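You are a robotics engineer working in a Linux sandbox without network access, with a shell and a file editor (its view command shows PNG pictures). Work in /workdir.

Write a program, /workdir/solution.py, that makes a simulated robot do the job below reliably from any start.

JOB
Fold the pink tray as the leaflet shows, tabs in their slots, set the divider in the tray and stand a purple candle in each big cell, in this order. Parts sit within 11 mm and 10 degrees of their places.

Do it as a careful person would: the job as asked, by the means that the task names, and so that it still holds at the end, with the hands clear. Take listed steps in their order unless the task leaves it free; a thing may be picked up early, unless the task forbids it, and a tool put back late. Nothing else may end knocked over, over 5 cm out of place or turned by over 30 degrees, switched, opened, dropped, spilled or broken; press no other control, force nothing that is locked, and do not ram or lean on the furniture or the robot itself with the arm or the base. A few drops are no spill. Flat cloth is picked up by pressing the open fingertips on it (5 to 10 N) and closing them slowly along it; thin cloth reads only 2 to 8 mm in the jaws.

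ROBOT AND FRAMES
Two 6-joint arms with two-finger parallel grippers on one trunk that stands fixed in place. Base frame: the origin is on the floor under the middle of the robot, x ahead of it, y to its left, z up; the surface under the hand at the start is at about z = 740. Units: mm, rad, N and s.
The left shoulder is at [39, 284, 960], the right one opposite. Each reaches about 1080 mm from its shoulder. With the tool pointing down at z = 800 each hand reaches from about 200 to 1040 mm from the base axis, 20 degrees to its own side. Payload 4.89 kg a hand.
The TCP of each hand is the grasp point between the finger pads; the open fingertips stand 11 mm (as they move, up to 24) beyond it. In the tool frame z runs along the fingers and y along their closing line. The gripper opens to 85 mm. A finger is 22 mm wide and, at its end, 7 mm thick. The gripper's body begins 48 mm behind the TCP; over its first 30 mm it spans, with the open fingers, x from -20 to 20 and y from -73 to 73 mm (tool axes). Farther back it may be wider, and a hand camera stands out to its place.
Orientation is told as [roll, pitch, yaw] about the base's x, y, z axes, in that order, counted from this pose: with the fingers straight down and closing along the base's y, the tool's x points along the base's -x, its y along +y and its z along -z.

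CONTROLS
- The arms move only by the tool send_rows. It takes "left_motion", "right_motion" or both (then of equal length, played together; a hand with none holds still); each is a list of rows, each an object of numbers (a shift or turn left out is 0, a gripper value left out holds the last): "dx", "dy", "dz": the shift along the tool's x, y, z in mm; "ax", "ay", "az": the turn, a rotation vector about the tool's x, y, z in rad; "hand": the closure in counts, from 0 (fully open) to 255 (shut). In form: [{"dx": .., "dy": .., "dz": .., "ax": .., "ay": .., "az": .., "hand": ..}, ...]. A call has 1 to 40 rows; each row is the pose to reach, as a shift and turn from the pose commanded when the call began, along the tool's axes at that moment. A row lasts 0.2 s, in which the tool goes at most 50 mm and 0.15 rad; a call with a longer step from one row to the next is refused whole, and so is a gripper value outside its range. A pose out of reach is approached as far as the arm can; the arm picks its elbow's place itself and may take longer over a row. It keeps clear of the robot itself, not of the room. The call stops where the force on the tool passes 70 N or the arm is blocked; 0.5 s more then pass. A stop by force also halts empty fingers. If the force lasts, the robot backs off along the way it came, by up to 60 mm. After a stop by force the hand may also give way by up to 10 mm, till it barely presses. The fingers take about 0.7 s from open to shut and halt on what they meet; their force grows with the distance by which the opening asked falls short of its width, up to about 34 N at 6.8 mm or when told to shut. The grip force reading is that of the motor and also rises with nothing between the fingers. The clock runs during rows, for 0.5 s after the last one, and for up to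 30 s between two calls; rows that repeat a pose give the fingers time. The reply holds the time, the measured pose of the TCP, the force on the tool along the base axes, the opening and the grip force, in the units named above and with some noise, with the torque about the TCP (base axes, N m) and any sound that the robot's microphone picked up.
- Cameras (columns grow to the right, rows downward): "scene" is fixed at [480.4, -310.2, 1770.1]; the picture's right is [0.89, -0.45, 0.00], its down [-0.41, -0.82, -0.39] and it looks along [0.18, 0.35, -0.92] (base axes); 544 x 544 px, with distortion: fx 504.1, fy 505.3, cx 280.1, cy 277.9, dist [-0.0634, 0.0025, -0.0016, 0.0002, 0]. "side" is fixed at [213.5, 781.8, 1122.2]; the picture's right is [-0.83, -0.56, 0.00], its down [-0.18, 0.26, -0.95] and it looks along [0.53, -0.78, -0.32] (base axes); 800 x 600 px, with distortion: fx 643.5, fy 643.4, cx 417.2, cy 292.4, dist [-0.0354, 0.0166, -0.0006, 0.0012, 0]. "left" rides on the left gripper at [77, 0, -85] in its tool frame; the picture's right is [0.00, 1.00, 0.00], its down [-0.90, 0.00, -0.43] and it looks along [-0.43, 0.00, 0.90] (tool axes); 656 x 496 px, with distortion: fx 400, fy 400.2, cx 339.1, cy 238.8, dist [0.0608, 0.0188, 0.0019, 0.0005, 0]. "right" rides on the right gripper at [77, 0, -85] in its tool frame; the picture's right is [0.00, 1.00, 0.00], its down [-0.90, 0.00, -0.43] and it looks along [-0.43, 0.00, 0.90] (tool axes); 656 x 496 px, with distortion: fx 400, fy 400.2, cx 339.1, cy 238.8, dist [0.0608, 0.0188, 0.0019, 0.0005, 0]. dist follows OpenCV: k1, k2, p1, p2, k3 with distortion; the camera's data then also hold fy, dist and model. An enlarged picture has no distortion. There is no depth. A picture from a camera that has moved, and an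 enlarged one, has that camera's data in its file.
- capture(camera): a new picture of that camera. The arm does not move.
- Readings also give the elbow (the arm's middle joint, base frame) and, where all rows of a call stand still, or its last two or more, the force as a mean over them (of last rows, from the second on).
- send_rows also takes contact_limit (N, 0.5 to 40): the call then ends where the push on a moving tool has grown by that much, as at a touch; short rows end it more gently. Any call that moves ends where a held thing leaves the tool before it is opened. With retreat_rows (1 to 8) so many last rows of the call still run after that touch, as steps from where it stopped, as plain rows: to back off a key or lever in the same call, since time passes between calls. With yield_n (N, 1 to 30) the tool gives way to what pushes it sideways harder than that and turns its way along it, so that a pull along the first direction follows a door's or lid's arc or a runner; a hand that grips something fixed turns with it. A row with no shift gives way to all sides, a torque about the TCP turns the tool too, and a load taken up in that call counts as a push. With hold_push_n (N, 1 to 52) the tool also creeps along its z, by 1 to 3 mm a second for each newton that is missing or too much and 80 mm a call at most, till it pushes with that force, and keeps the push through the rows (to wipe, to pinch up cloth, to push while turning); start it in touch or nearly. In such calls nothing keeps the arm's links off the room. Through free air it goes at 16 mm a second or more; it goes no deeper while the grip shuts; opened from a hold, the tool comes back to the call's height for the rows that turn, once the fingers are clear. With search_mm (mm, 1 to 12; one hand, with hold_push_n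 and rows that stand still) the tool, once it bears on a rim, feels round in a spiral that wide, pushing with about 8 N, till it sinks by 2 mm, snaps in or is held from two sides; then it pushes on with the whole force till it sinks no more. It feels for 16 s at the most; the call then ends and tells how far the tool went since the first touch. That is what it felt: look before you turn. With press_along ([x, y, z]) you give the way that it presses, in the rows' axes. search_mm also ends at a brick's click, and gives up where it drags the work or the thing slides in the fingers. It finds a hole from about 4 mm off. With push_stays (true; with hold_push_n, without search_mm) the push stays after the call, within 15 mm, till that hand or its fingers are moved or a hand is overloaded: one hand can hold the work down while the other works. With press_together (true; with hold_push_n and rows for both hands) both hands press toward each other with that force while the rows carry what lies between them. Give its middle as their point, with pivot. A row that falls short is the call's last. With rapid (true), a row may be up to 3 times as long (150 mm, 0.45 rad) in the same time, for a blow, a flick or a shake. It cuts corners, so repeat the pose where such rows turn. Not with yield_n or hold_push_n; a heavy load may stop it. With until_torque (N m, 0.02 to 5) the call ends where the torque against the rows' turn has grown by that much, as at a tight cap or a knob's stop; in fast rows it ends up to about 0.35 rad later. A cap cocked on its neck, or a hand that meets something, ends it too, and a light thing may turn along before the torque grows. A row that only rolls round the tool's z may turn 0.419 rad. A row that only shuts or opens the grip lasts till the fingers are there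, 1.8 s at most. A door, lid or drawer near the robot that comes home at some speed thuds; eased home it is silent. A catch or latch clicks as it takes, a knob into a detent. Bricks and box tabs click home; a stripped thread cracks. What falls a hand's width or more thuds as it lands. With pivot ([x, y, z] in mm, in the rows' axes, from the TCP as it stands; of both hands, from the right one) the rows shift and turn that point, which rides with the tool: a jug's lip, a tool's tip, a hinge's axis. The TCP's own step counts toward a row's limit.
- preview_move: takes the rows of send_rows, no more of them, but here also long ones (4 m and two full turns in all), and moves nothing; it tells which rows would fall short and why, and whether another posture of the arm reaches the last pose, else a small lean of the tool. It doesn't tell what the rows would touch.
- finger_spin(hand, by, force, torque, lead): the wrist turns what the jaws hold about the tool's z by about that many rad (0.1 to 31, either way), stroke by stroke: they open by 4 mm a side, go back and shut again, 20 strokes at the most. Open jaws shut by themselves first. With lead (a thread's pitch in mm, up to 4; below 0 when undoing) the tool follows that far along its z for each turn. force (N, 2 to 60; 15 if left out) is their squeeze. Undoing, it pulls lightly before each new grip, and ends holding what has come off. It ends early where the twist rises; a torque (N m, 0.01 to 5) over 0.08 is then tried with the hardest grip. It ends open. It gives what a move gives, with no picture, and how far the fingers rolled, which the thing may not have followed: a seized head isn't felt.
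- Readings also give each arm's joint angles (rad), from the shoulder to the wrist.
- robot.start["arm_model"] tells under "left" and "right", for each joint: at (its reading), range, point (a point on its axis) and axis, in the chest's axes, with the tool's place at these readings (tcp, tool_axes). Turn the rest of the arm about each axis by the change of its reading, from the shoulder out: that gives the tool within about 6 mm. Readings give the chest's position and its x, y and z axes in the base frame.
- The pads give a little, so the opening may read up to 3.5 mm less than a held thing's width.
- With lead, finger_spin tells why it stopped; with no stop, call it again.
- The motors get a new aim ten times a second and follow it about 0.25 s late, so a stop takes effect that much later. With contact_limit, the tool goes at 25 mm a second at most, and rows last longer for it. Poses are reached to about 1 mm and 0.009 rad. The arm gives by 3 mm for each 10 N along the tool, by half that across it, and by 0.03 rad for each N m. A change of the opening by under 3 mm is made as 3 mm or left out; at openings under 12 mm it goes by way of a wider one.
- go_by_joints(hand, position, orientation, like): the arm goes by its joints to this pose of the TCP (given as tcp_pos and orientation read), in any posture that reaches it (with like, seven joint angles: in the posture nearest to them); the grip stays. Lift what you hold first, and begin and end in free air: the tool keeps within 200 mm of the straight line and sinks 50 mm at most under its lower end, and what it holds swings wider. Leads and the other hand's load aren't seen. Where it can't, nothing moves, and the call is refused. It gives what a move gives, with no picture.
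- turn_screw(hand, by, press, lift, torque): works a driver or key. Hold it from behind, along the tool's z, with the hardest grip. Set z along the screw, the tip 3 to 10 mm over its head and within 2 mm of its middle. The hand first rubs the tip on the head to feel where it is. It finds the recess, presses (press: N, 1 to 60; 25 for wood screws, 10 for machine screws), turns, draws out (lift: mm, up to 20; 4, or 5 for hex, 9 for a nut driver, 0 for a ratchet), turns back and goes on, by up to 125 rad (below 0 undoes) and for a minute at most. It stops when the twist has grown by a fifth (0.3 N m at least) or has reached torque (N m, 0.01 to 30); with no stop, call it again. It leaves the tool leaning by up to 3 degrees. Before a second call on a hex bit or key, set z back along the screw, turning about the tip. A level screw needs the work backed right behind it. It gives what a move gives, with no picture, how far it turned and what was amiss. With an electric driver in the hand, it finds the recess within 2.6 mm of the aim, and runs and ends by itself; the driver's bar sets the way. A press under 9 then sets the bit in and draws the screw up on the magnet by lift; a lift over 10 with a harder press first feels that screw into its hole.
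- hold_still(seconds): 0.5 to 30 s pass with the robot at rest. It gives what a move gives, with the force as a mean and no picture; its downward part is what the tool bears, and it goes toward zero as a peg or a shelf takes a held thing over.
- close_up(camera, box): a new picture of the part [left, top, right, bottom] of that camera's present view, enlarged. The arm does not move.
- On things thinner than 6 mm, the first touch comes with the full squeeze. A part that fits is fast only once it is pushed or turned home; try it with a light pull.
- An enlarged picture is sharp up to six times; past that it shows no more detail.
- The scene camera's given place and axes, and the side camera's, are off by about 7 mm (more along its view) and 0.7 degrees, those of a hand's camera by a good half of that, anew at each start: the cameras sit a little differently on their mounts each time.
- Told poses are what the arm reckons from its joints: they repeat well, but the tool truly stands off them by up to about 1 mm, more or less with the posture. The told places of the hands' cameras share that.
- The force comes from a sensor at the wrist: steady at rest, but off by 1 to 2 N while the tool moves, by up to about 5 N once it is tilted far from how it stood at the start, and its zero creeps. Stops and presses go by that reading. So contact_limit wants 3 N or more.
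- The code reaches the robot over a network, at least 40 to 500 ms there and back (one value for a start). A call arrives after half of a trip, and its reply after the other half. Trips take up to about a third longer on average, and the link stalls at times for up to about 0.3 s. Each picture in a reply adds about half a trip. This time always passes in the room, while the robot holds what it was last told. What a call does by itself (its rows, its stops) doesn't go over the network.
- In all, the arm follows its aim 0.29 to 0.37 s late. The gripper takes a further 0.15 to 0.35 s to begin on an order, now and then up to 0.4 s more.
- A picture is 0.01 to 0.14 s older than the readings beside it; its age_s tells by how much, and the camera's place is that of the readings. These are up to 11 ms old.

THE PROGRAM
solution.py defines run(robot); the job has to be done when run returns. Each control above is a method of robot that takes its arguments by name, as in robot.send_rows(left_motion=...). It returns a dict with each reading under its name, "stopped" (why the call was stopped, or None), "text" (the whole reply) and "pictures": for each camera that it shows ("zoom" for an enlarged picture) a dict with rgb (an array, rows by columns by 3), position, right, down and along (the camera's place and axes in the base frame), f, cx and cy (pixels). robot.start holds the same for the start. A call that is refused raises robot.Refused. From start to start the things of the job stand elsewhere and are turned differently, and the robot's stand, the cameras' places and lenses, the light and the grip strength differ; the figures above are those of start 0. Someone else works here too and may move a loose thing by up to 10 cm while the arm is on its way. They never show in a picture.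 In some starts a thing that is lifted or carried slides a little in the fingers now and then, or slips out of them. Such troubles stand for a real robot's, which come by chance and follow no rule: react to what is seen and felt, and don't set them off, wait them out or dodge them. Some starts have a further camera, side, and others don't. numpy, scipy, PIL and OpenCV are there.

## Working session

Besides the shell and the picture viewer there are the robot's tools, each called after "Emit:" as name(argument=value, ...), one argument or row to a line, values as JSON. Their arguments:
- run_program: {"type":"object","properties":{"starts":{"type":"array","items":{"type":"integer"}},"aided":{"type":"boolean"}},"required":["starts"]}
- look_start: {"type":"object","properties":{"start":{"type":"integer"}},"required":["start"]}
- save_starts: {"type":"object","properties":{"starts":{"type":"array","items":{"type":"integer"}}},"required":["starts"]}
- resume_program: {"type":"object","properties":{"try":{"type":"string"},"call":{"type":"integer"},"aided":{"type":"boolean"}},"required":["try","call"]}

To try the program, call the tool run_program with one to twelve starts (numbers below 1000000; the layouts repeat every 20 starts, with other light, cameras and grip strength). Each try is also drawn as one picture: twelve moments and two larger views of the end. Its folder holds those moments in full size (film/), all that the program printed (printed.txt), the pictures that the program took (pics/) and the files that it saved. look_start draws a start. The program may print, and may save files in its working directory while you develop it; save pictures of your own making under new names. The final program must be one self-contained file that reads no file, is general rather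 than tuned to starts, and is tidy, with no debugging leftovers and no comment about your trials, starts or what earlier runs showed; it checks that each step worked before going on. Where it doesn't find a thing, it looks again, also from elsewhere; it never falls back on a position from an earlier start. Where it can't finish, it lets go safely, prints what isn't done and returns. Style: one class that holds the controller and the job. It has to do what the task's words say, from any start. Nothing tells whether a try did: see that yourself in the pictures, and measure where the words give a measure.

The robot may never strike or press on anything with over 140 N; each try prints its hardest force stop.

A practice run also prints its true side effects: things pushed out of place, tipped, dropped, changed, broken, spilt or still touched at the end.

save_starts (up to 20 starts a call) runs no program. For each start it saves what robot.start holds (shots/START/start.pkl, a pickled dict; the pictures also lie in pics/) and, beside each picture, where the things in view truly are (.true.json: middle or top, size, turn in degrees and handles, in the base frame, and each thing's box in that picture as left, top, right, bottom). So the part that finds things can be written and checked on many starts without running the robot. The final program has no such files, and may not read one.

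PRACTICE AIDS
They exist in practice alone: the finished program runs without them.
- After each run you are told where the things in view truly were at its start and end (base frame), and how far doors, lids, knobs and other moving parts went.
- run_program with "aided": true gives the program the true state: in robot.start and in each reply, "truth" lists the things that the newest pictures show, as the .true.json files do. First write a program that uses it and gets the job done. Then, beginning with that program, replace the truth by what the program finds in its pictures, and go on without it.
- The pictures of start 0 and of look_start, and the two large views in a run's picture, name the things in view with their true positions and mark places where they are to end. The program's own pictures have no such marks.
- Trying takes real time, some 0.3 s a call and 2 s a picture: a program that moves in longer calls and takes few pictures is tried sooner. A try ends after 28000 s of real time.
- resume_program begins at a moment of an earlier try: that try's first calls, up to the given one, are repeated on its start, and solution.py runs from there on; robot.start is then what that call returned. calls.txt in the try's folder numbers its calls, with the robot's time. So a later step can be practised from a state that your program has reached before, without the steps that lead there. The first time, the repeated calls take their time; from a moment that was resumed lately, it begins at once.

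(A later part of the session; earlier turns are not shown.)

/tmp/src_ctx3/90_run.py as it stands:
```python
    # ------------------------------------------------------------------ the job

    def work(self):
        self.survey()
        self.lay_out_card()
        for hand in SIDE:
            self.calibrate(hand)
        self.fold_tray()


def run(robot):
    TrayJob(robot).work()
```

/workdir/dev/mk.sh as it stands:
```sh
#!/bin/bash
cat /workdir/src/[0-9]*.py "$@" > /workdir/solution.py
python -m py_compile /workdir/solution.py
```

```bash
cd /workdir; cat src/40_fold.py src/90_run.py dev/dbg.py
```

```text
    # ------------------------------------------------------------------ folding

    def inspect(self, joint_groups=()):
        """Brings both hands to their posts and reads the card's state from both sides."""
        for hand in SIDE:
            self.rise(hand, 120)
        self.go_both({hand: [self.watch_post(side)] * 2 for hand, side in SIDE.items()})
        views = [self.capture(hand) for hand in SIDE]
        for _ in range(2):
            for joints, choices in joint_groups:
                self.read_folds(views, joints, choices)
            share = self.track_card(views)
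        return share

    def hold(self, side, u, v, heading, lean=25 * DEG):
        """Pins the tray's floor down with one hand; the other then sees exactly where it lies."""
        hand = HAND[side]

        def spot(z, pace):
            return self.tip_at(u, v, z + FINGER_HALF_WIDTH * np.sin(lean), heading, lean=lean, pace=pace)

        self.go(hand, spot(110, 40), spot(65, 40))
        if self.move({hand: [spot(9, 10)]}, contact_limit=8):
            raise RuntimeError('something lies where the floor should be')
        free = self.force(hand)[2]
        self.go(hand, spot(-10, 4), rest=2)
        before = self.card.copy()
        share = self.track_card([self.capture(HAND[-side])])
        self.card[3:] = before[3:]
        if self.force(hand)[2] - free < 12 or share < 0.4 or np.linalg.norm(self.card[:2] - before[:2]) > 15:
            raise RuntimeError('the tray is not held')

    def carry_edge(self, hand, place, edge, outward, first, last, overhangs=False):
        """Presses the square side of the fingertips against a panel's cut edge and carries it up by friction.

        edge(angle) is the edge's (distance from the tray's middle, height); place(distance, height,
        pace) the waypoint with the fingers' side there. Where the edge overhangs the table, the
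        fingers go lower and push only lightly, lest the card buckle downward.
        """
        angles = first + np.array([1, 2, 3, 4, 5.5, 7, 9, 12, 16, 20, 25, 30, 36, 42, 48, 54, 60, 66, 72]) * DEG
        angles = np.r_[angles[angles < last - DEG], last]
        depth, pushes = (7, [4]) if overhangs else (1, [12, 14, 14, 16])

        def against(angle, bite, pace=6):
            distance, height = edge(angle)
            eased = np.interp(angle, [25 * DEG, 55 * DEG], [0, push / 8])
            return place(distance - bite + eased, max(height - min(6.0, first / DEG / 4), 0) - depth, pace)

        self.go(hand, place(edge(first)[0] + 20, 100, 40))
        for push in pushes:
            self.go(hand, place(edge(first)[0] + 7, edge(first)[1] + 10, 30), rest=1)
            free, bite = self.force(hand), push / 3.4
            for _ in range(4):
                self.go(hand, against(first, -6, 3), rest=2)
                if overhangs or first > 2 * DEG or self.force(hand)[2] - free[2] > 1.5:
                    break
                depth += 0.7
            if first > 25 * DEG:
                return self.go(hand, *[against(angle, bite) for angle in angles])
            for _ in range(5):
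                self.go(hand, against(first, bite, 2), rest=2)
                missing = push - (self.force(hand) - free) @ outward
                if abs(missing) < 2:
                    break
                bite += np.clip(missing / 2.6, -2, 2)
            self.go(hand, *[against(angle, bite) for angle in angles[:12]], rest=1)
            if overhangs or (self.force(hand) - free) @ outward > 2.5:
                return self.go(hand, *[against(angle, bite) for angle in angles[12:]])
        raise RuntimeError('the edge slipped off the finger')

    def raise_wall(self, side):
        """Lifts a long wall and bends it well past upright, so that it springs back to about upright."""
        hand, heading = HAND[side], side * np.pi / 2
        self.hold(-side, 0, -side * 8, -heading)

        def place(v, z, pace, lean=0.0):
            return self.tip_at(0, side * (v + FINGER_HALF_WIDTH * np.cos(lean)), z - FINGER_HALF_WIDTH * np.sin(lean),
                               heading, lean=lean, pace=pace)

        def push(degrees):
            c, s = np.cos(degrees * DEG), np.sin(degrees * DEG)
            return place(WALL_HINGE + 32 * c + s, 1 + 32 * s - c, 6, np.interp(degrees, [90, 130], [0, 15 * DEG]))

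        start = max(self.card[WALL_AT[side]], 0)
        if start < 55 * DEG:
            self.carry_edge(hand, place, lambda a: (WALL_HINGE + WALL_HEIGHT * np.cos(a), WALL_HEIGHT * np.sin(a)),
                            self.toward(self.card[2] + heading), start, 60 * DEG)
        else:
            self.go(hand, place(100, 100, 40), place(95, 33, 20))
        self.go(hand, place(70, 36, 6), *map(push, np.linspace(90, 143, 10)), rest=1)
        self.robot.hold_still(seconds=15)
        self.go(hand, *map(push, np.linspace(143, 90, 6)), place(80, 36, 10), place(90, 100, 30))

    def fold_ears(self, side):
        """Sweeps the wall's ears inward and pinches each against the wall, so that it stays square to it."""
        hand = HAND[side]
        self.hold(-side, 0, -side * 8, -side * np.pi / 2)
        for end in (1, -1):
            if self.card[EAR_AT[side, end]] > 60 * DEG:
                continue

            def place(u, v, z=15, opening=40, pace=6):
                return self.tip_at(end * u, side * (v + opening / 2), z, np.pi, opening, pace=pace)

            def sweep(degrees, pace=6):
                c, s = np.cos(degrees * DEG), np.sin(degrees * DEG)
                radius = np.interp(degrees, [0, 45, 90, 91, 180], [38, 40, 35, 27, 30])
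                z = np.interp(degrees, [0, 15, 75, 105], [12, 8, 8, 15])
                return place(EAR_HINGE + radius * c + s + FINGER_HALF_WIDTH, 58 - radius * s + c + 8 * (degrees <= 90), z, pace=pace)

            pinch = [place(66, 57 - opening, opening=opening) for opening in (40, 32, 24, 17)]
            self.go(hand, place(130, 80, 100, pace=40), place(130, 80, pace=25), *map(sweep, range(0, 136, 15)), *pinch, rest=3)
            self.go(hand, *pinch[::-1], rest=2)
            self.go(hand, *[sweep(degrees, pace=20) for degrees in (135, 120, 105, 90, 70)], place(108, 33, 100, pace=40))

    def close_end(self, end):
        """Rolls an end wall over the ears and presses and pinches it till its tabs click into their slots."""
        hand, other, heading = HAND[end], HAND[-end], end * np.pi / 2
        away = heading + 135 * DEG
        self.hold(-end, -end * 32, 0, away, 30 * DEG)

        def place(u, z, opening=0.0, tilt=0.0, pace=5):
            axes = self.turn(tilt * DEG * np.cross(UP, end * self.toward(self.card[2]))) @ self.attitude(self.card[2] + heading)
            back = axes @ [0, -FINGER_THICKNESS - opening / 2, self.tip_length(opening)]
            return self.on_card(end * u, 0, z) - back, axes, opening, pace

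        def press(v, z, pace):
            lean = 40 * DEG
            return self.tip_at(end * EAR_HINGE, -end * (v - FINGER_HALF_WIDTH * np.cos(lean)), z + FINGER_HALF_WIDTH * np.sin(lean),
                               -heading, lean=lean, pace=pace)

        def edge(angle):
            return (END_HINGE + END_HEIGHT + END_TOP * np.cos(angle / 2) + END_INNER * np.cos(angle),
                    END_TOP * np.sin(angle / 2) + END_INNER * np.sin(angle))

        def side_on(u, z, pace):
            return self.tip_at(end * (u + FINGER_HALF_WIDTH), 0, z, np.pi, pace=pace)

        raised = max(self.card[END_AT[end]] + 2 * self.card[ROLL_AT[end]], 0)
        if raised < 17 * DEG:
            self.carry_edge(hand, side_on, edge, end * self.toward(self.card[2]), raised, 78 * DEG, overhangs=end < 0)
            self.go(hand, side_on(160, 52, 40), side_on(190, 45, 40), place(190, 45, pace=40), place(190, 4, pace=40))
        else:
            self.go(hand, place(190, 120, pace=40), place(190, 4, pace=30))
        try:
            self.go(hand, *[place(*step) for step in ROLL_OVER], rest=1)
            self.go(hand, *[place(*step) for step in CATCH for _ in range(2)], rest=1)
            self.go(hand, *[place(*step) for step in TURN_DOWN for _ in range(4)])
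            self.go(other, *[self.tip_at(-end * u, -end * v, z, away, lean=30 * DEG, pace=pace)
                             for u, v, z, pace in ((32, 0, 12, 5), (32, 0, 62, 20), (70, 70, 110, 30))], press(110, 110, 40))
            self.go(hand, *[place(*step) for step in CLOSE_IN for _ in range(4)])
            self.go(other, press(40, 65, 25), press(40, 55, 5))
            for z, grip in itertools.product((36, 31, 26), (place(74.5, 6, 4), place(*CLOSE_IN[-1]))):
                if self.clicks < 2:
                    self.move({other: [press(40, z, 3)] * 3})
                    self.move({hand: [grip] * 6})
            self.go(other, press(40, 62, 6), press(120, 120, 30))
        finally:
            self.move({hand: [self.aim[hand] + (60, 10)] * 4})

    def fold_tray(self):
        """Goes through the leaflet's steps. Each is checked in new pictures and repeated if need be."""
        walls, ears = [(a,) for a in (83, 70, 60, 50, 40, 30, 20, 10, 0)], [(a,) for a in (87, 45, 20, 0)]
        open_ends = list(itertools.product((0, 20, 40, 60, 75), (0, 15, 30, 50, 70)))
        self.inspect()
        for side in (1, -1):
            self.fold_until(self.raise_wall, side, [WALL_AT[side]], 72, lambda: [([WALL_AT[side]], walls)])
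        for side in (-1, 1):
            joints = [EAR_AT[side, end] for end in (1, -1)]
            self.fold_until(self.fold_ears, side, joints, 60, lambda: [([joint], ears) for joint in joints])
        for end in (1, -1):
            self.clicks, joints = 0, [END_AT[end], ROLL_AT[end]]
            self.fold_until(self.close_end, end, joints, 80, lambda: [(joints, [(90, 90)] * (self.clicks > 0) + open_ends)])
            joints += [WALL_AT[1], WALL_AT[-1], EAR_AT[1, end], EAR_AT[-1, end]]
            self.card[joints], self.slack[joints] = 91 * DEG, 0

    def fold_until(self, action, which, joints, degrees, choices):
        """Repeats a fold till the pictures show its joints bent that far. choices() lists how they may stand."""
        for _ in range(5):
            if self.folding_fault(self.card[:3]) > 15 or abs(self.card[2]) > 20 * DEG:
                self.lay_out_card()
                self.inspect()
            self.attempt(action, which)
            self.inspect(choices())
            if np.all(self.card[joints] > degrees * DEG) and (self.clicks or action != self.close_end):
                return
        raise RuntimeError(f'"{action.__name__.replace("_", " ")}" failed five times')


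    # ------------------------------------------------------------------ the job

    def attempt(self, action, *arguments):
        """Tries an action. After trouble nothing is left in the hands, so that the robot can look anew."""
        try:
            action(*arguments)
            return True
        except (RuntimeError, self.robot.Refused) as trouble:
            print(f'{action.__name__.replace("_", " ")}: {trouble}')
            if self.carrier and action != self.put_aside:
                self.attempt(self.put_aside, self.carrier)
            return False

    def make_tray(self):
        self.survey()
        self.lay_out_card()
        for hand in SIDE:
            self.calibrate(hand)
        self.fold_tray()

    def put_in_divider(self):
        for tries in range(6):
            if self.attempt(self.survey, tries > 1):
                self.attempt(self.set_divider)
                if self.attempt(self.check_divider):
                    return
        raise RuntimeError('six tries failed')

    def put_in_candles(self):
        failures = 0
        for _ in range(16):
            empty = self.empty_cells(self.survey(widely=failures > 0))
            if not empty:
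                return
            if failures > 5:
                break
            filled = [self.cell(index, 26) for index in range(len(CELLS)) if index not in empty]
            loose = [candle for candle in self.candles if all(np.linalg.norm(candle - cell) > 22 for cell in filled)]
            loose.sort(key=lambda candle: np.linalg.norm(candle - self.on_card(0, 0)))
            done = loose and self.attempt(self.move_candle, loose[failures // 2 % len(loose)], empty[0])
            failures = 0 if done else failures + 1
        raise RuntimeError(f'{len(empty)} of the big cells have no candle')

    def work(self):
        steps = [(self.make_tray, 'folding the tray'), (self.put_in_divider, 'setting the divider in it'),
                 (self.put_in_candles, 'standing the candles in it')]
        while steps and self.attempt(steps[0][0]):
            steps.pop(0)
        for hand in SIDE:
            self.rise(hand, 120)
        for hand in SIDE:
            self.attempt(self.park, hand, self.card[1])
        print('Not done: ' + ', '.join(name for _, name in steps) + '.' if steps else 'The job is done.')


def run(robot):
    TrayJob(robot).work()


# ---- development only
import time, pickle, os
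np.set_printoptions(precision=1,suppress=True,linewidth=170)
class Dev(TrayJob):
    truth=[]; n=0; VERBOSE=False; QUIET=True
    LIMIT=1e9
    def log(s,*a):
        with open('log.txt','a') as f: print('%4.0f'%s.state['time_s'],*a,file=f)
        if s.state['time_s']>s.LIMIT: print('LIMIT'); os._exit(0)
    def capture(s,camera):
        r=s.robot.capture(camera=camera); s.truth=r.get('truth',[])
        v=s.prepare(camera,r['pictures'][camera]); v['rgb']=r['pictures'][camera]['rgb']; s.n+=1; v['n']=s.n
        os.makedirs('dump',exist_ok=True)
        pickle.dump(dict(camera=camera,picture={k:x for k,x in r['pictures'][camera].items() if k!='rgb'},state={k:x for k,x in s.state.items() if k not in('pictures','truth')},truth=s.truth,card=s.card.copy(),slack=s.slack.copy(),divider=s.divider,divider_offset=s.divider_offset,mount={k:m.copy() for k,m in s.mount.items()}),open('dump/%03d.pkl'%s.n,'wb'))
        return v
    def tr(s):
        o=[]
        for t in s.truth:
            if 'now' in t and abs(t['now'])>.5: o.append('%s=%.0f'%(''.join(w[0] for w in t['name'].split()[2:]),t['now']))
            elif t['name']=='pink tray': o.append('@%.0f,%.0f,%.0f/%.0f'%(*t['centre'],t['yaw']))
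        return ' '.join(sorted(o))
    def cs(s): return '%s %.1f %s'%(s.card[:2],s.card[2]/DEG,' '.join('%.0f'%a for a in s.card[3:]/DEG) if s.card[3:].any() else '')
    def move(s,paths,**o):
        r=super().move(paths,**o)
        if r and 'contact_limit' not in o: s.log('STOP',list(paths),r[:110])
        if s.VERBOSE:
            for h in paths:
                p,R=s.pose(h); T=s.turn(s.card[2]*UP)
                s.log('  ',h[0],(p+R[:,2]*s.tip_length(s.opening(h))-s.on_card(0,0))@T,'err',(p-s.aim[h][0])@T,'F',s.force(h)@T,'w%.1f'%s.opening(h),'clk',s.clicks)
        return r
    def track_card(s,views):
        r=super().track_card(views)
        if r<.7 or not s.QUIET: s.log('card',''.join(v['camera'][0] for v in views),s.cs(),'sh%.2f'%r,s.tr())
        return r
    def survey(s,*a,**k):
        r=super().survey(*a,**k); s.log('survey div',s.divider[:3],'cand',*[c[:2] for c in s.candles])
        if not s.mount['left'].any(): s.log('edge',s.table_edge[350],'goal',s.work_place(),'fault %.0f'%s.folding_fault(s.work_place()))
        return r
    def err(s,name,x,up=0):
        T=[t for t in s.truth if t['name']==name]; c=x[:3]+up*s.axes_of(x)[:,2]
        if not T: return '%s unseen'%c
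        t=min(T,key=lambda t:np.linalg.norm(c-t['centre']))
        return '%s err%s tilt %.0f/%d'%(t['centre'],c-t['centre'],np.hypot(*x[4:6])/DEG,t['tilt'])+(' dyaw %.1f'%(s.wrap(x[3]-t['yaw']*DEG,np.pi)/DEG) if not up else ' h%.0f'%(np.arctan2(-x[4],x[5])/DEG))
    def find_divider(s,views):
        r=super().find_divider(views)
        if len(views)==3: s.log('divider',s.err('card divider',r[0]),'sh%.2f'%r[1])
        return r
    def find_candle(s,views,m):
        r=super().find_candle(views,m); s.log('candle',s.err('blossom candle',r[0],5),'sh%.2f'%r[1]); return r
    def fit_candle(s,views,g,*a):
        r=super().fit_candle(views,g,*a)
        if len(views)==1: s.log(' recheck',r[0][:3]-g[:3],s.err('blossom candle',r[0],5),'sh%.2f'%r[1],'w%.1f'%s.opening(views[0]['camera']))
        return r
    def lower(s,hand,*a,**k):
        r=super().lower(hand,*a,**k); s.log(' lower',hand,'%.1f'%r,s.force(hand)); return r
    def first_possible(s,hand,w):
        r=super().first_possible(hand,w)
        if r: s.log(' pose',hand,r[0],'wrist',-r[1][:,2],'cam',r[1][:,0],'clear %.0f'%s.clearance(r))
        return r
    def is_filled(s,views,i):
        r=super().is_filled(views,i); T=s.turn(s.card[2]*UP)
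        if r: s.log('filled',i,*['%s t%d'%((t['centre']-s.cell(i))@T,t['tilt']) for t in s.truth if t['name']=='blossom candle' and np.linalg.norm(t['centre']-s.cell(i,22))<25])
        return r
    def can_reach(s,hand,*w):
        poses=s.interpolate(hand,[(p,a,None,40) for p,a,_,_ in w],stride=5)
        t=s.robot.preview_move(**{hand+'_motion':s.rows(hand,poses)})['text']
        if 'fall short' in t: s.log(' no reach',hand,w[-1][0],-w[-1][1][:,2],len(poses),t[:130])
        return 'fall short' not in t
    def fit(s,*a,**k):
        r=super().fit(*a,**k)
        if k.get('calibrate'): s.log('calib',len(a[0]),r[0][:2],'%.2f'%(r[0][2]/DEG),r[0][13:16],r[0][16:]/DEG,'sh%.2f'%r[1],s.tr())
        if a[2]=='not pink': s.log(' divfit',r[0][:3]-a[3][:3],s.err('card divider',r[0]),'sh%.2f'%r[1])
        return r
    def attempt(s,action,*a):
        s.log('>>',action.__name__,*a)
        def act(*a):
            try: action(*a)
            except (RuntimeError,s.robot.Refused) as e: s.log('!!',action.__name__,str(e)[:150]); raise
        act.__name__=action.__name__
        return super().attempt(action if action==s.put_aside else act,*a)
    def inspect(s,*a):
        r=super().inspect(*a); s.log('insp',s.cs(),'sh%.2f'%r,s.tr(),'clk',s.clicks); return r
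def run(robot):
    j=Dev(robot)
    j.work()
def restore(j,run,n):
    import glob
    d=pickle.load(open(glob.glob('/workdir/runs/%03d_*'%run)[0]+'/dump/%03d.pkl'%n,'rb')) if isinstance(run,int) else pickle.load(open('/workdir/runs/'+run+'/dump/%03d.pkl'%n,'rb'))
    j.card=d['card']; j.mount=d['mount']; j.slack=d.get('slack',j.slack); j.divider=d.get('divider'); j.divider_offset=d.get('divider_offset')
    j.room=np.full((len(MAP_X),len(MAP_Y)),100.); j.table_edge=np.full(len(MAP_Y),400.)
_carry=TrayJob.carry_edge
def _vcarry(s,*a,**k):
    s.VERBOSE=True
    try: _carry(s,*a,**k)
    finally: s.VERBOSE=False
Dev.carry_edge=_vcarry
```

```bash
cd /workdir; cat src/50_pack.py
```

```text
    # ------------------------------------------------------------------ picking and placing

    def stretch(self, hand, *places):
        return max(np.linalg.norm((place - self.base[hand])[:2]) for place in places)

    def choose_hand(self, thing, goal):
        """The hand that reaches both places best, else the one nearer the thing. The other makes way."""
        hand = min(SIDE, key=lambda hand: self.stretch(hand, thing, goal))
        if self.stretch(hand, thing, goal) > UPRIGHT_REACH:
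            hand = min(SIDE, key=lambda hand: self.stretch(hand, thing))
        self.park(HAND[-SIDE[hand]], (max if hand == 'right' else min)(thing[1], goal[1]))
        return hand

    def clearance(self, waypoint):
        """The least gap between the hand at a waypoint and what stands on the table."""
        position, axes, opening, _ = waypoint
        boxes = np.r_[self.gripper_boxes(opening), [list(itertools.product(*box)) for box in HAND_BOXES]]
        points = np.concatenate([(boxes[:, :, None] * t + boxes[:, None] * (1 - t)).reshape(-1, 3) for t in (0.25, 0.5)])
        points = position + points @ axes.T
        gaps = [np.min(points[:, 2] - TABLE - self.on_map(self.relief, points))]
        return min(gaps + [np.linalg.norm(points - candle, axis=1).min() - 26 for candle in self.candles])

    def first_possible(self, hand, waypoints):
        """The first of the waypoints where the hand has room, and that it reaches from behind and from above."""
        def way(position, axes, *_):
            return [(position + offset, axes, None, 40) for offset in (-75 * axes[:, 2], 0, 85 * UP)]

        roomy = (waypoint for waypoint in waypoints
                 if all(self.in_reach(hand, *step[:2]) for step in way(*waypoint)) and self.clearance(waypoint) > 0)
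        return next((waypoint for waypoint in itertools.islice(roomy, 30) if self.can_reach(hand, *way(*waypoint))), None)

    def free_spots(self, hand, radius):
        """Bare places on the table that the hand reaches, the nearest to the tray first."""
        spots = np.stack(np.meshgrid(MAP_X[::15], MAP_Y[::15], TABLE), axis=-1).reshape(-1, 3)
        room = self.on_map(CELL * ndimage.distance_transform_edt(self.relief == 0), spots)
        room = np.min([room, self.inside_edge(spots) - 30] + [np.linalg.norm(spots - candle, axis=1) - 30 for candle in self.candles], axis=0)
        tray = self.on_card(0, 0)
        filler = min(SIDE, key=lambda hand: self.stretch(hand, tray))
        spots = [spot for spot in spots[room > radius] if self.stretch(hand, spot) < UPRIGHT_REACH - 60]
        return sorted(spots, key=lambda spot: np.linalg.norm(spot - tray) + 0.5 * self.stretch(hand, spot)
                      + 10 * max(self.stretch(filler, spot) - UPRIGHT_REACH + 60, 0))

    def take(self, hand, grasp, width, has_moved):
        """Goes down onto a thing, after a last look at it, grips it and lifts it over everything else."""
        position, axes, opening, _ = grasp

        def short_of(distance, pace):
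            return position - distance * axes[:, 2], axes, opening, pace

        if has_moved(self.look(hand, short_of(75, 45))):
            raise RuntimeError('it has been moved')
        self.go(hand, short_of(30, 20))
        if self.move({hand: [short_of(0, 4)]}, contact_limit=5) and np.linalg.norm(self.aim[hand][0] - position) > 4:
            raise RuntimeError('the fingers met something')
        self.go(hand, self.aim[hand] + (max(width - 12, 0), 5), rest=3)
        if abs(self.opening(hand) - width + 1) > 4:
            self.go(hand, self.aim[hand] + (opening, 5), rest=3)
            raise RuntimeError('the fingers missed it')
        self.carrier = hand
        self.go(hand, (self.aim[hand][0] + 15 * UP, axes, None, 8))
        self.rise(hand, 95, pace=20)

    def held(self, hand, thing):
        """A thing's middle and axes in the tool frame."""
        position, axes = self.aim[hand]
        return (thing[:3] - position) @ axes, axes.T @ self.axes_of(thing)

    def carried(self, hand, held):
        """The pose in which the hand now has what it holds."""
        position, axes = self.aim[hand]
        return self.as_pose(position + axes @ held[0], axes @ held[1])

    @staticmethod
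    def bringing(held, middle, axes, pace=35):
        """The waypoint that gives the held thing this middle and these axes."""
        tool = axes @ held[1].T
        return middle - tool @ held[0], tool, None, pace

    def lower(self, hand, release, guarded, pace=2.5):
        """Lowers what the hand holds to the waypoint, feeling for the last part. Returns how far above it stopped."""
        position, axes, _, _ = release
        self.go(hand, (position + guarded * UP, axes, None, 15), rest=1)
        self.move({hand: [(position - 4 * UP, axes, None, pace)]}, contact_limit=4)
        return self.pose(hand)[0][2] - position[2]

    def let_go(self, hand, opening):
        self.carrier = None
        self.go(hand, self.aim[hand] + (opening, 5), rest=3)
        self.go(hand, (self.aim[hand][0] + 30 * UP, self.aim[hand][1], None, 12))
        self.rise(hand, 120)

    def put_aside(self, hand):
        """Puts whatever the hand holds on a bare place."""
        self.rise(hand, 95)
        position, axes = self.aim[hand]
        for spot in self.free_spots(hand, 50 if self.opening(hand) > 20 else 110)[:1]:
            position = np.r_[spot[:2], position[2]]
        self.go(hand, (position, axes, None, 35))
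        self.lower(hand, (np.r_[position[:2], TABLE + 8 - self.tip_length(0) * axes[2, 2]], axes, None, 0), 85, pace=4)
        self.let_go(hand, self.opening(hand) + 20)

    # ------------------------------------------------------------------ the divider

    def divider_grasps(self, hand):
        """Ways to pinch the middle of a short strip, the handiest first."""
        axes, grasps = self.axes_of(self.divider), []
        for end, side in itertools.product((1, -1), repeat=2):
            tool = axes @ self.attitude(side * np.pi / 2)
            tip = self.divider[:3] + axes @ [end * STRIP_AT, 0, 6 - DIVIDER_HALF[2]]
            grasps.append((tip - self.tip_length(0) * tool[:, 2], tool, 26, 0))
        return sorted(grasps, key=lambda grasp: self.stretch(hand, grasp[0] + 200 * grasp[1][:, 0]))

    def set_divider(self):
        hand = self.choose_hand(self.divider[:3], self.on_card(0, 0))
        views = self.look_around(hand, self.divider[:3], 260)
        self.divider, share = self.find_divider(views)
        grasp = self.first_possible(hand, self.divider_grasps(hand))
        if share < 0.3 or not grasp:
            raise RuntimeError('the divider is not there, or cannot be gripped')

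        def has_moved(view):
            divider, now = self.fit_divider([view], self.divider, (10, 10, 0, 0.1, 0, 0))
            return now < share / 2 or np.linalg.norm(divider[:3] - self.divider[:3]) > 5

        self.take(hand, grasp, 2 * STRIP_HALF, has_moved)
        held = ((self.divider[:3] - grasp[0]) @ grasp[1], grasp[1].T @ self.axes_of(self.divider))
        half_turn = np.pi * (held[1][0, 1] * SIDE[hand] < 0)

        def over_tray(bottom, u=0.0, v=0.0):
            return self.bringing(held, self.on_card(u, v, bottom + DIVIDER_HALF[2]), self.turn((self.card[2] + half_turn) * UP))

        self.go(hand, over_tray(85))
        for u, v in ((0, 0), (0, 0), (0, 1.5), (0, -1.5), (1.5, 0), (-1.5, 0)):
            view = self.look(hand, over_tray(RIM + 16))
            held = self.held(hand, self.check_held_divider(view, self.carried(hand, held)))
            if self.lower(hand, over_tray(FLOOR, u, v), RIM + 4) < 5:
                return self.let_go(hand, 22)
        raise RuntimeError('the divider did not go into the tray')

    def check_held_divider(self, view, divider):
        """Finds the tray under the held divider, and how the divider sits in the fingers."""
        before = self.card[:2].copy()
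        if self.track_card([view]) < 0.4 or np.linalg.norm(self.card[:2] - before) > 15:
            raise RuntimeError('the tray has been moved')
        divider, share = self.fit_over_tray([view], divider, (20, 10, 5, 3))
        if share < 0.3:
            raise RuntimeError('the divider is not in the fingers')
        return divider

    def fit_over_tray(self, views, guess, reaches, spread=(3, 3, 4, 0.03, 0.08, 0.08)):
        """Fits the divider where it is seen against the tray."""
        return self.fit(views, self.divider_faces, 'not pink', guess, spread, reaches)

    def seat(self, u=0.0, v=0.0):
        """The pose of the divider when it lies in the tray."""
        return np.r_[self.on_card(u, v, FLOOR + DIVIDER_HALF[2]), self.card[2], 0, 0]

    def look_into_tray(self):
        hand = self.choose_hand(self.on_card(0, 0), self.on_card(0, 0))
        views = self.look_around(hand, self.on_card(0, 0, 20), 260, ahead=25)
        if self.track_card(views) < 0.4:
            raise RuntimeError('the tray is not where it was')
        return views

    def check_divider(self):
        """Looks whether the divider lies on the tray's floor, and notes how far it is off the middle."""
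        views = self.look_into_tray()
        seat = self.seat()
        divider, share = self.fit_over_tray(views, seat, (8, 5, 3, 3))
        if share < 0.3 or np.linalg.norm(divider[:3] - seat[:3]) > 6 or np.linalg.norm(divider[3:] - seat[3:]) > 5 * DEG:
            raise RuntimeError('the divider does not lie in the tray')
        self.divider_offset = ((divider[:3] - seat[:3]) @ self.turn(self.card[2] * UP))[:2]

    # ------------------------------------------------------------------ the candles

    def cell(self, index, z=0.0):
        u, v = self.divider_offset
        return self.on_card(CELLS[index] + (u / 2 if CELLS[index] else u), v, z)

    def candle_grasps(self, hand, candle):
        """Ways to grip a candle, the best first: from its top, across it so as to stand it up, or just to turn it."""
        axis = self.axes_of(candle)[:, 2]
        axis = UP if axis[2] > np.cos(6 * DEG) else axis
        heading, behind = np.arctan2(axis[1], axis[0]), self.bearing(hand, candle[:3]) + np.pi
        from_top = [self.turn(self.tilt_onto(axis)) @ self.attitude(behind + swing * DEG)
                    for swing in sorted(range(-165, 166, 15), key=abs) if axis[2] > np.cos(45 * DEG)]
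        across = [self.attitude(heading + (side < 0) * np.pi, side * lean * DEG) for side in (1, -1) for lean in (30, 20, 10, 0, -10)]
        for tool in from_top + sorted(across, key=lambda tool: tool[:, 2] @ axis + (tool[:, 0] @ axis < -0.6)):
            on_top = -tool[:, 2] @ axis > np.cos(NEARLY_ALONG)
            for depth in (-1.5,) if on_top else (10, 3):
                yield candle[:3] + 4 * axis + (depth - self.tip_length(CANDLE_WIDTH)) * tool[:, 2], tool, 58, 0

    def candle_releases(self, hand, held):
        """Ways to put the held candle on a bare place: upright or nearly so, else lying handily."""
        spots = self.free_spots(hand, 50)[:40:2]
        camera_side = np.arctan2(held[1][0, 1], held[1][0, 0])
        wrist = -held[1][2]
        spin = np.arctan2(wrist[1], wrist[0]) if np.hypot(*wrist[:2]) > 0.1 else camera_side
        for tilt, spot, swing, side in itertools.product((0, 10, 20, 88), spots, (90, 65, 115), (-1, 1)):
            heading = self.bearing(hand, spot) + side * SIDE[hand] * swing * DEG
            axes = self.turn(tilt * DEG * np.cross(UP, self.toward(heading))) @ self.turn((heading + np.pi - spin) * UP)
            lowest = np.concatenate(self.candle_faces(self.as_pose(np.zeros(3), axes)))[:, 2].min() - 1
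            position, tool, _, pace = self.bringing(held, spot - lowest * UP, axes)
            yield position, tool, 58, pace

    def check_held_candle(self, hand, held, view):
        """How the candle now sits in the fingers."""
        if self.opening(hand) < CANDLE_WIDTH - 7:
            self.carrier = None
            raise RuntimeError('the candle is not in the fingers')
        for tilt in (0, 0.2):
            candle, share = self.fit_candle([view], self.carried(hand, held), (3, 3, 3, 0, tilt, tilt), (25, 12, 6, 4))
            if share > 0.35:
                return self.held(hand, candle)
        return held

    def move_candle(self, middle, index):
        """Stands the candle in the cell, or first on the table if it has to be gripped anew."""
        hand = self.choose_hand(middle, self.cell(index))
        views = self.look_around(hand, middle, 220)
        near = [seen for seen in self.search_candles(views) if np.linalg.norm(seen - middle) < 30]
        candle, share = self.find_candle(views, near[0]) if near else (None, 0.0)
        if share < 0.3:
            raise RuntimeError('the candle is not there')
        self.candles = [other for other in self.candles if other is not middle]
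        grasp = self.first_possible(hand, self.candle_grasps(hand, candle))
        if not grasp:
            raise RuntimeError('the candle cannot be gripped')

        def has_moved(view):
            now, fits = self.fit_candle([view], candle, (8, 8, 0, 0, 0, 0))
            return fits < 0.2 or np.linalg.norm(now[:3] - candle[:3]) > 4

        self.take(hand, grasp, CANDLE_WIDTH, has_moved)
        held = ((candle[:3] - grasp[0]) @ grasp[1], grasp[1].T @ self.axes_of(candle))
        if -held[1][2, 2] > np.cos(NEARLY_ALONG) and self.stretch(hand, self.cell(index)) < UPRIGHT_REACH:
            return self.stand_in_cell(hand, held, index)
        held = self.check_held_candle(hand, held, self.capture(hand))
        release = self.first_possible(hand, self.candle_releases(hand, held))
        if not release:
            raise RuntimeError('there is no place to stand the candle up')
        self.go(hand, (release[0] + 85 * UP, release[1], None, 35))
        self.lower(hand, release, 15)
        self.let_go(hand, 62)

    def stand_in_cell(self, hand, held, index):
        def standing(foot):
            tool = self.attitude(self.card[2] + np.pi)
            axis = tool @ held[1][:, 2]
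            upright = self.turn(-self.tilt_onto(axis)) if axis[2] < np.cos(4 * DEG) else np.eye(3)
            return self.bringing(held, foot + CANDLE_FOOT * UP, upright @ tool @ held[1])

        for _ in range(3):
            view = self.look(hand, standing(self.on_card(max(CELLS[index], 0), 0, RIM + 25)))
            held = self.check_held_candle(hand, held, view)
            seat = self.seat(*self.divider_offset)
            divider, share = self.fit_over_tray([view], seat, (20, 10, 5, 3), (6, 6, 0, 0.05, 0, 0))
            if share < 0.4:
                raise RuntimeError('the tray has been moved')
            self.card[:3] += (divider - seat)[[0, 1, 3]]
            self.go(hand, standing(self.cell(index, RIM + 12)))
            if self.lower(hand, standing(self.cell(index, FLOOR)), 26) < 7:
                return self.let_go(hand, 54)
            self.rise(hand, RIM + 45)
        raise RuntimeError('the candle did not go into its cell')

    def is_filled(self, views, index):
        """Whether a candle is seen to stand in the cell: its heart is over the middle, at the right height."""
        place = self.cell(index, FLOOR + CANDLE_FOOT + CANDLE_HEART)
        seen = [(view, self.heart_seen(view, place)) for view in views]
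        seen = [(view, pixel) for view, pixel in seen if pixel is not None]
        if len(seen) < 2:
            return False
        heart = least_squares(lambda point: np.concatenate([self.project(view, point) - pixel for view, pixel in seen]),
                              place, loss='soft_l1').x
        return np.linalg.norm((heart - place)[:2]) < 10 and abs(heart[2] - place[2]) < 7

    def empty_cells(self, views):
        """The big cells where no candle stands. Takes a closer look if too few candles are seen outside the tray."""
        def empty(views):
            return [index for index in range(len(CELLS)) if not self.is_filled(views, index)]

        places = (np.reshape(self.candles, (-1, 3)) - self.on_card(0, 0)) @ self.turn(self.card[2] * UP)
        outside = np.any(np.abs(places[:, :2]) > (END_HINGE, WALL_HINGE), axis=1).sum()
        return empty(views if len(empty(views)) <= outside else self.look_into_tray())
```

```bash
cd /workdir; dev/mk.sh dev/dbg.py /tmp/x.py; tail -5 solution.py; nproc; cat dev/lg.sh
```

```text
    try: _carry(s,*a,**k)
    finally: s.VERBOSE=False
Dev.carry_edge=_vcarry
def run(robot):
    j=Dev(robot); j.LIMIT=1500; j.work()
2
#!/bin/bash
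# merged verbose log of the newest run
d=$(ls -d /workdir/runs/* | tail -1); echo $d; cut -c1-200 $d/log.txt | awk '{ if ($0 ~ /^ *[0-9]+        /) {$1=""; printf " |%s", $0} else printf "\n%s",$0 }' | sed 's/err \[[^]]*\]//; s/  */ /g'
```

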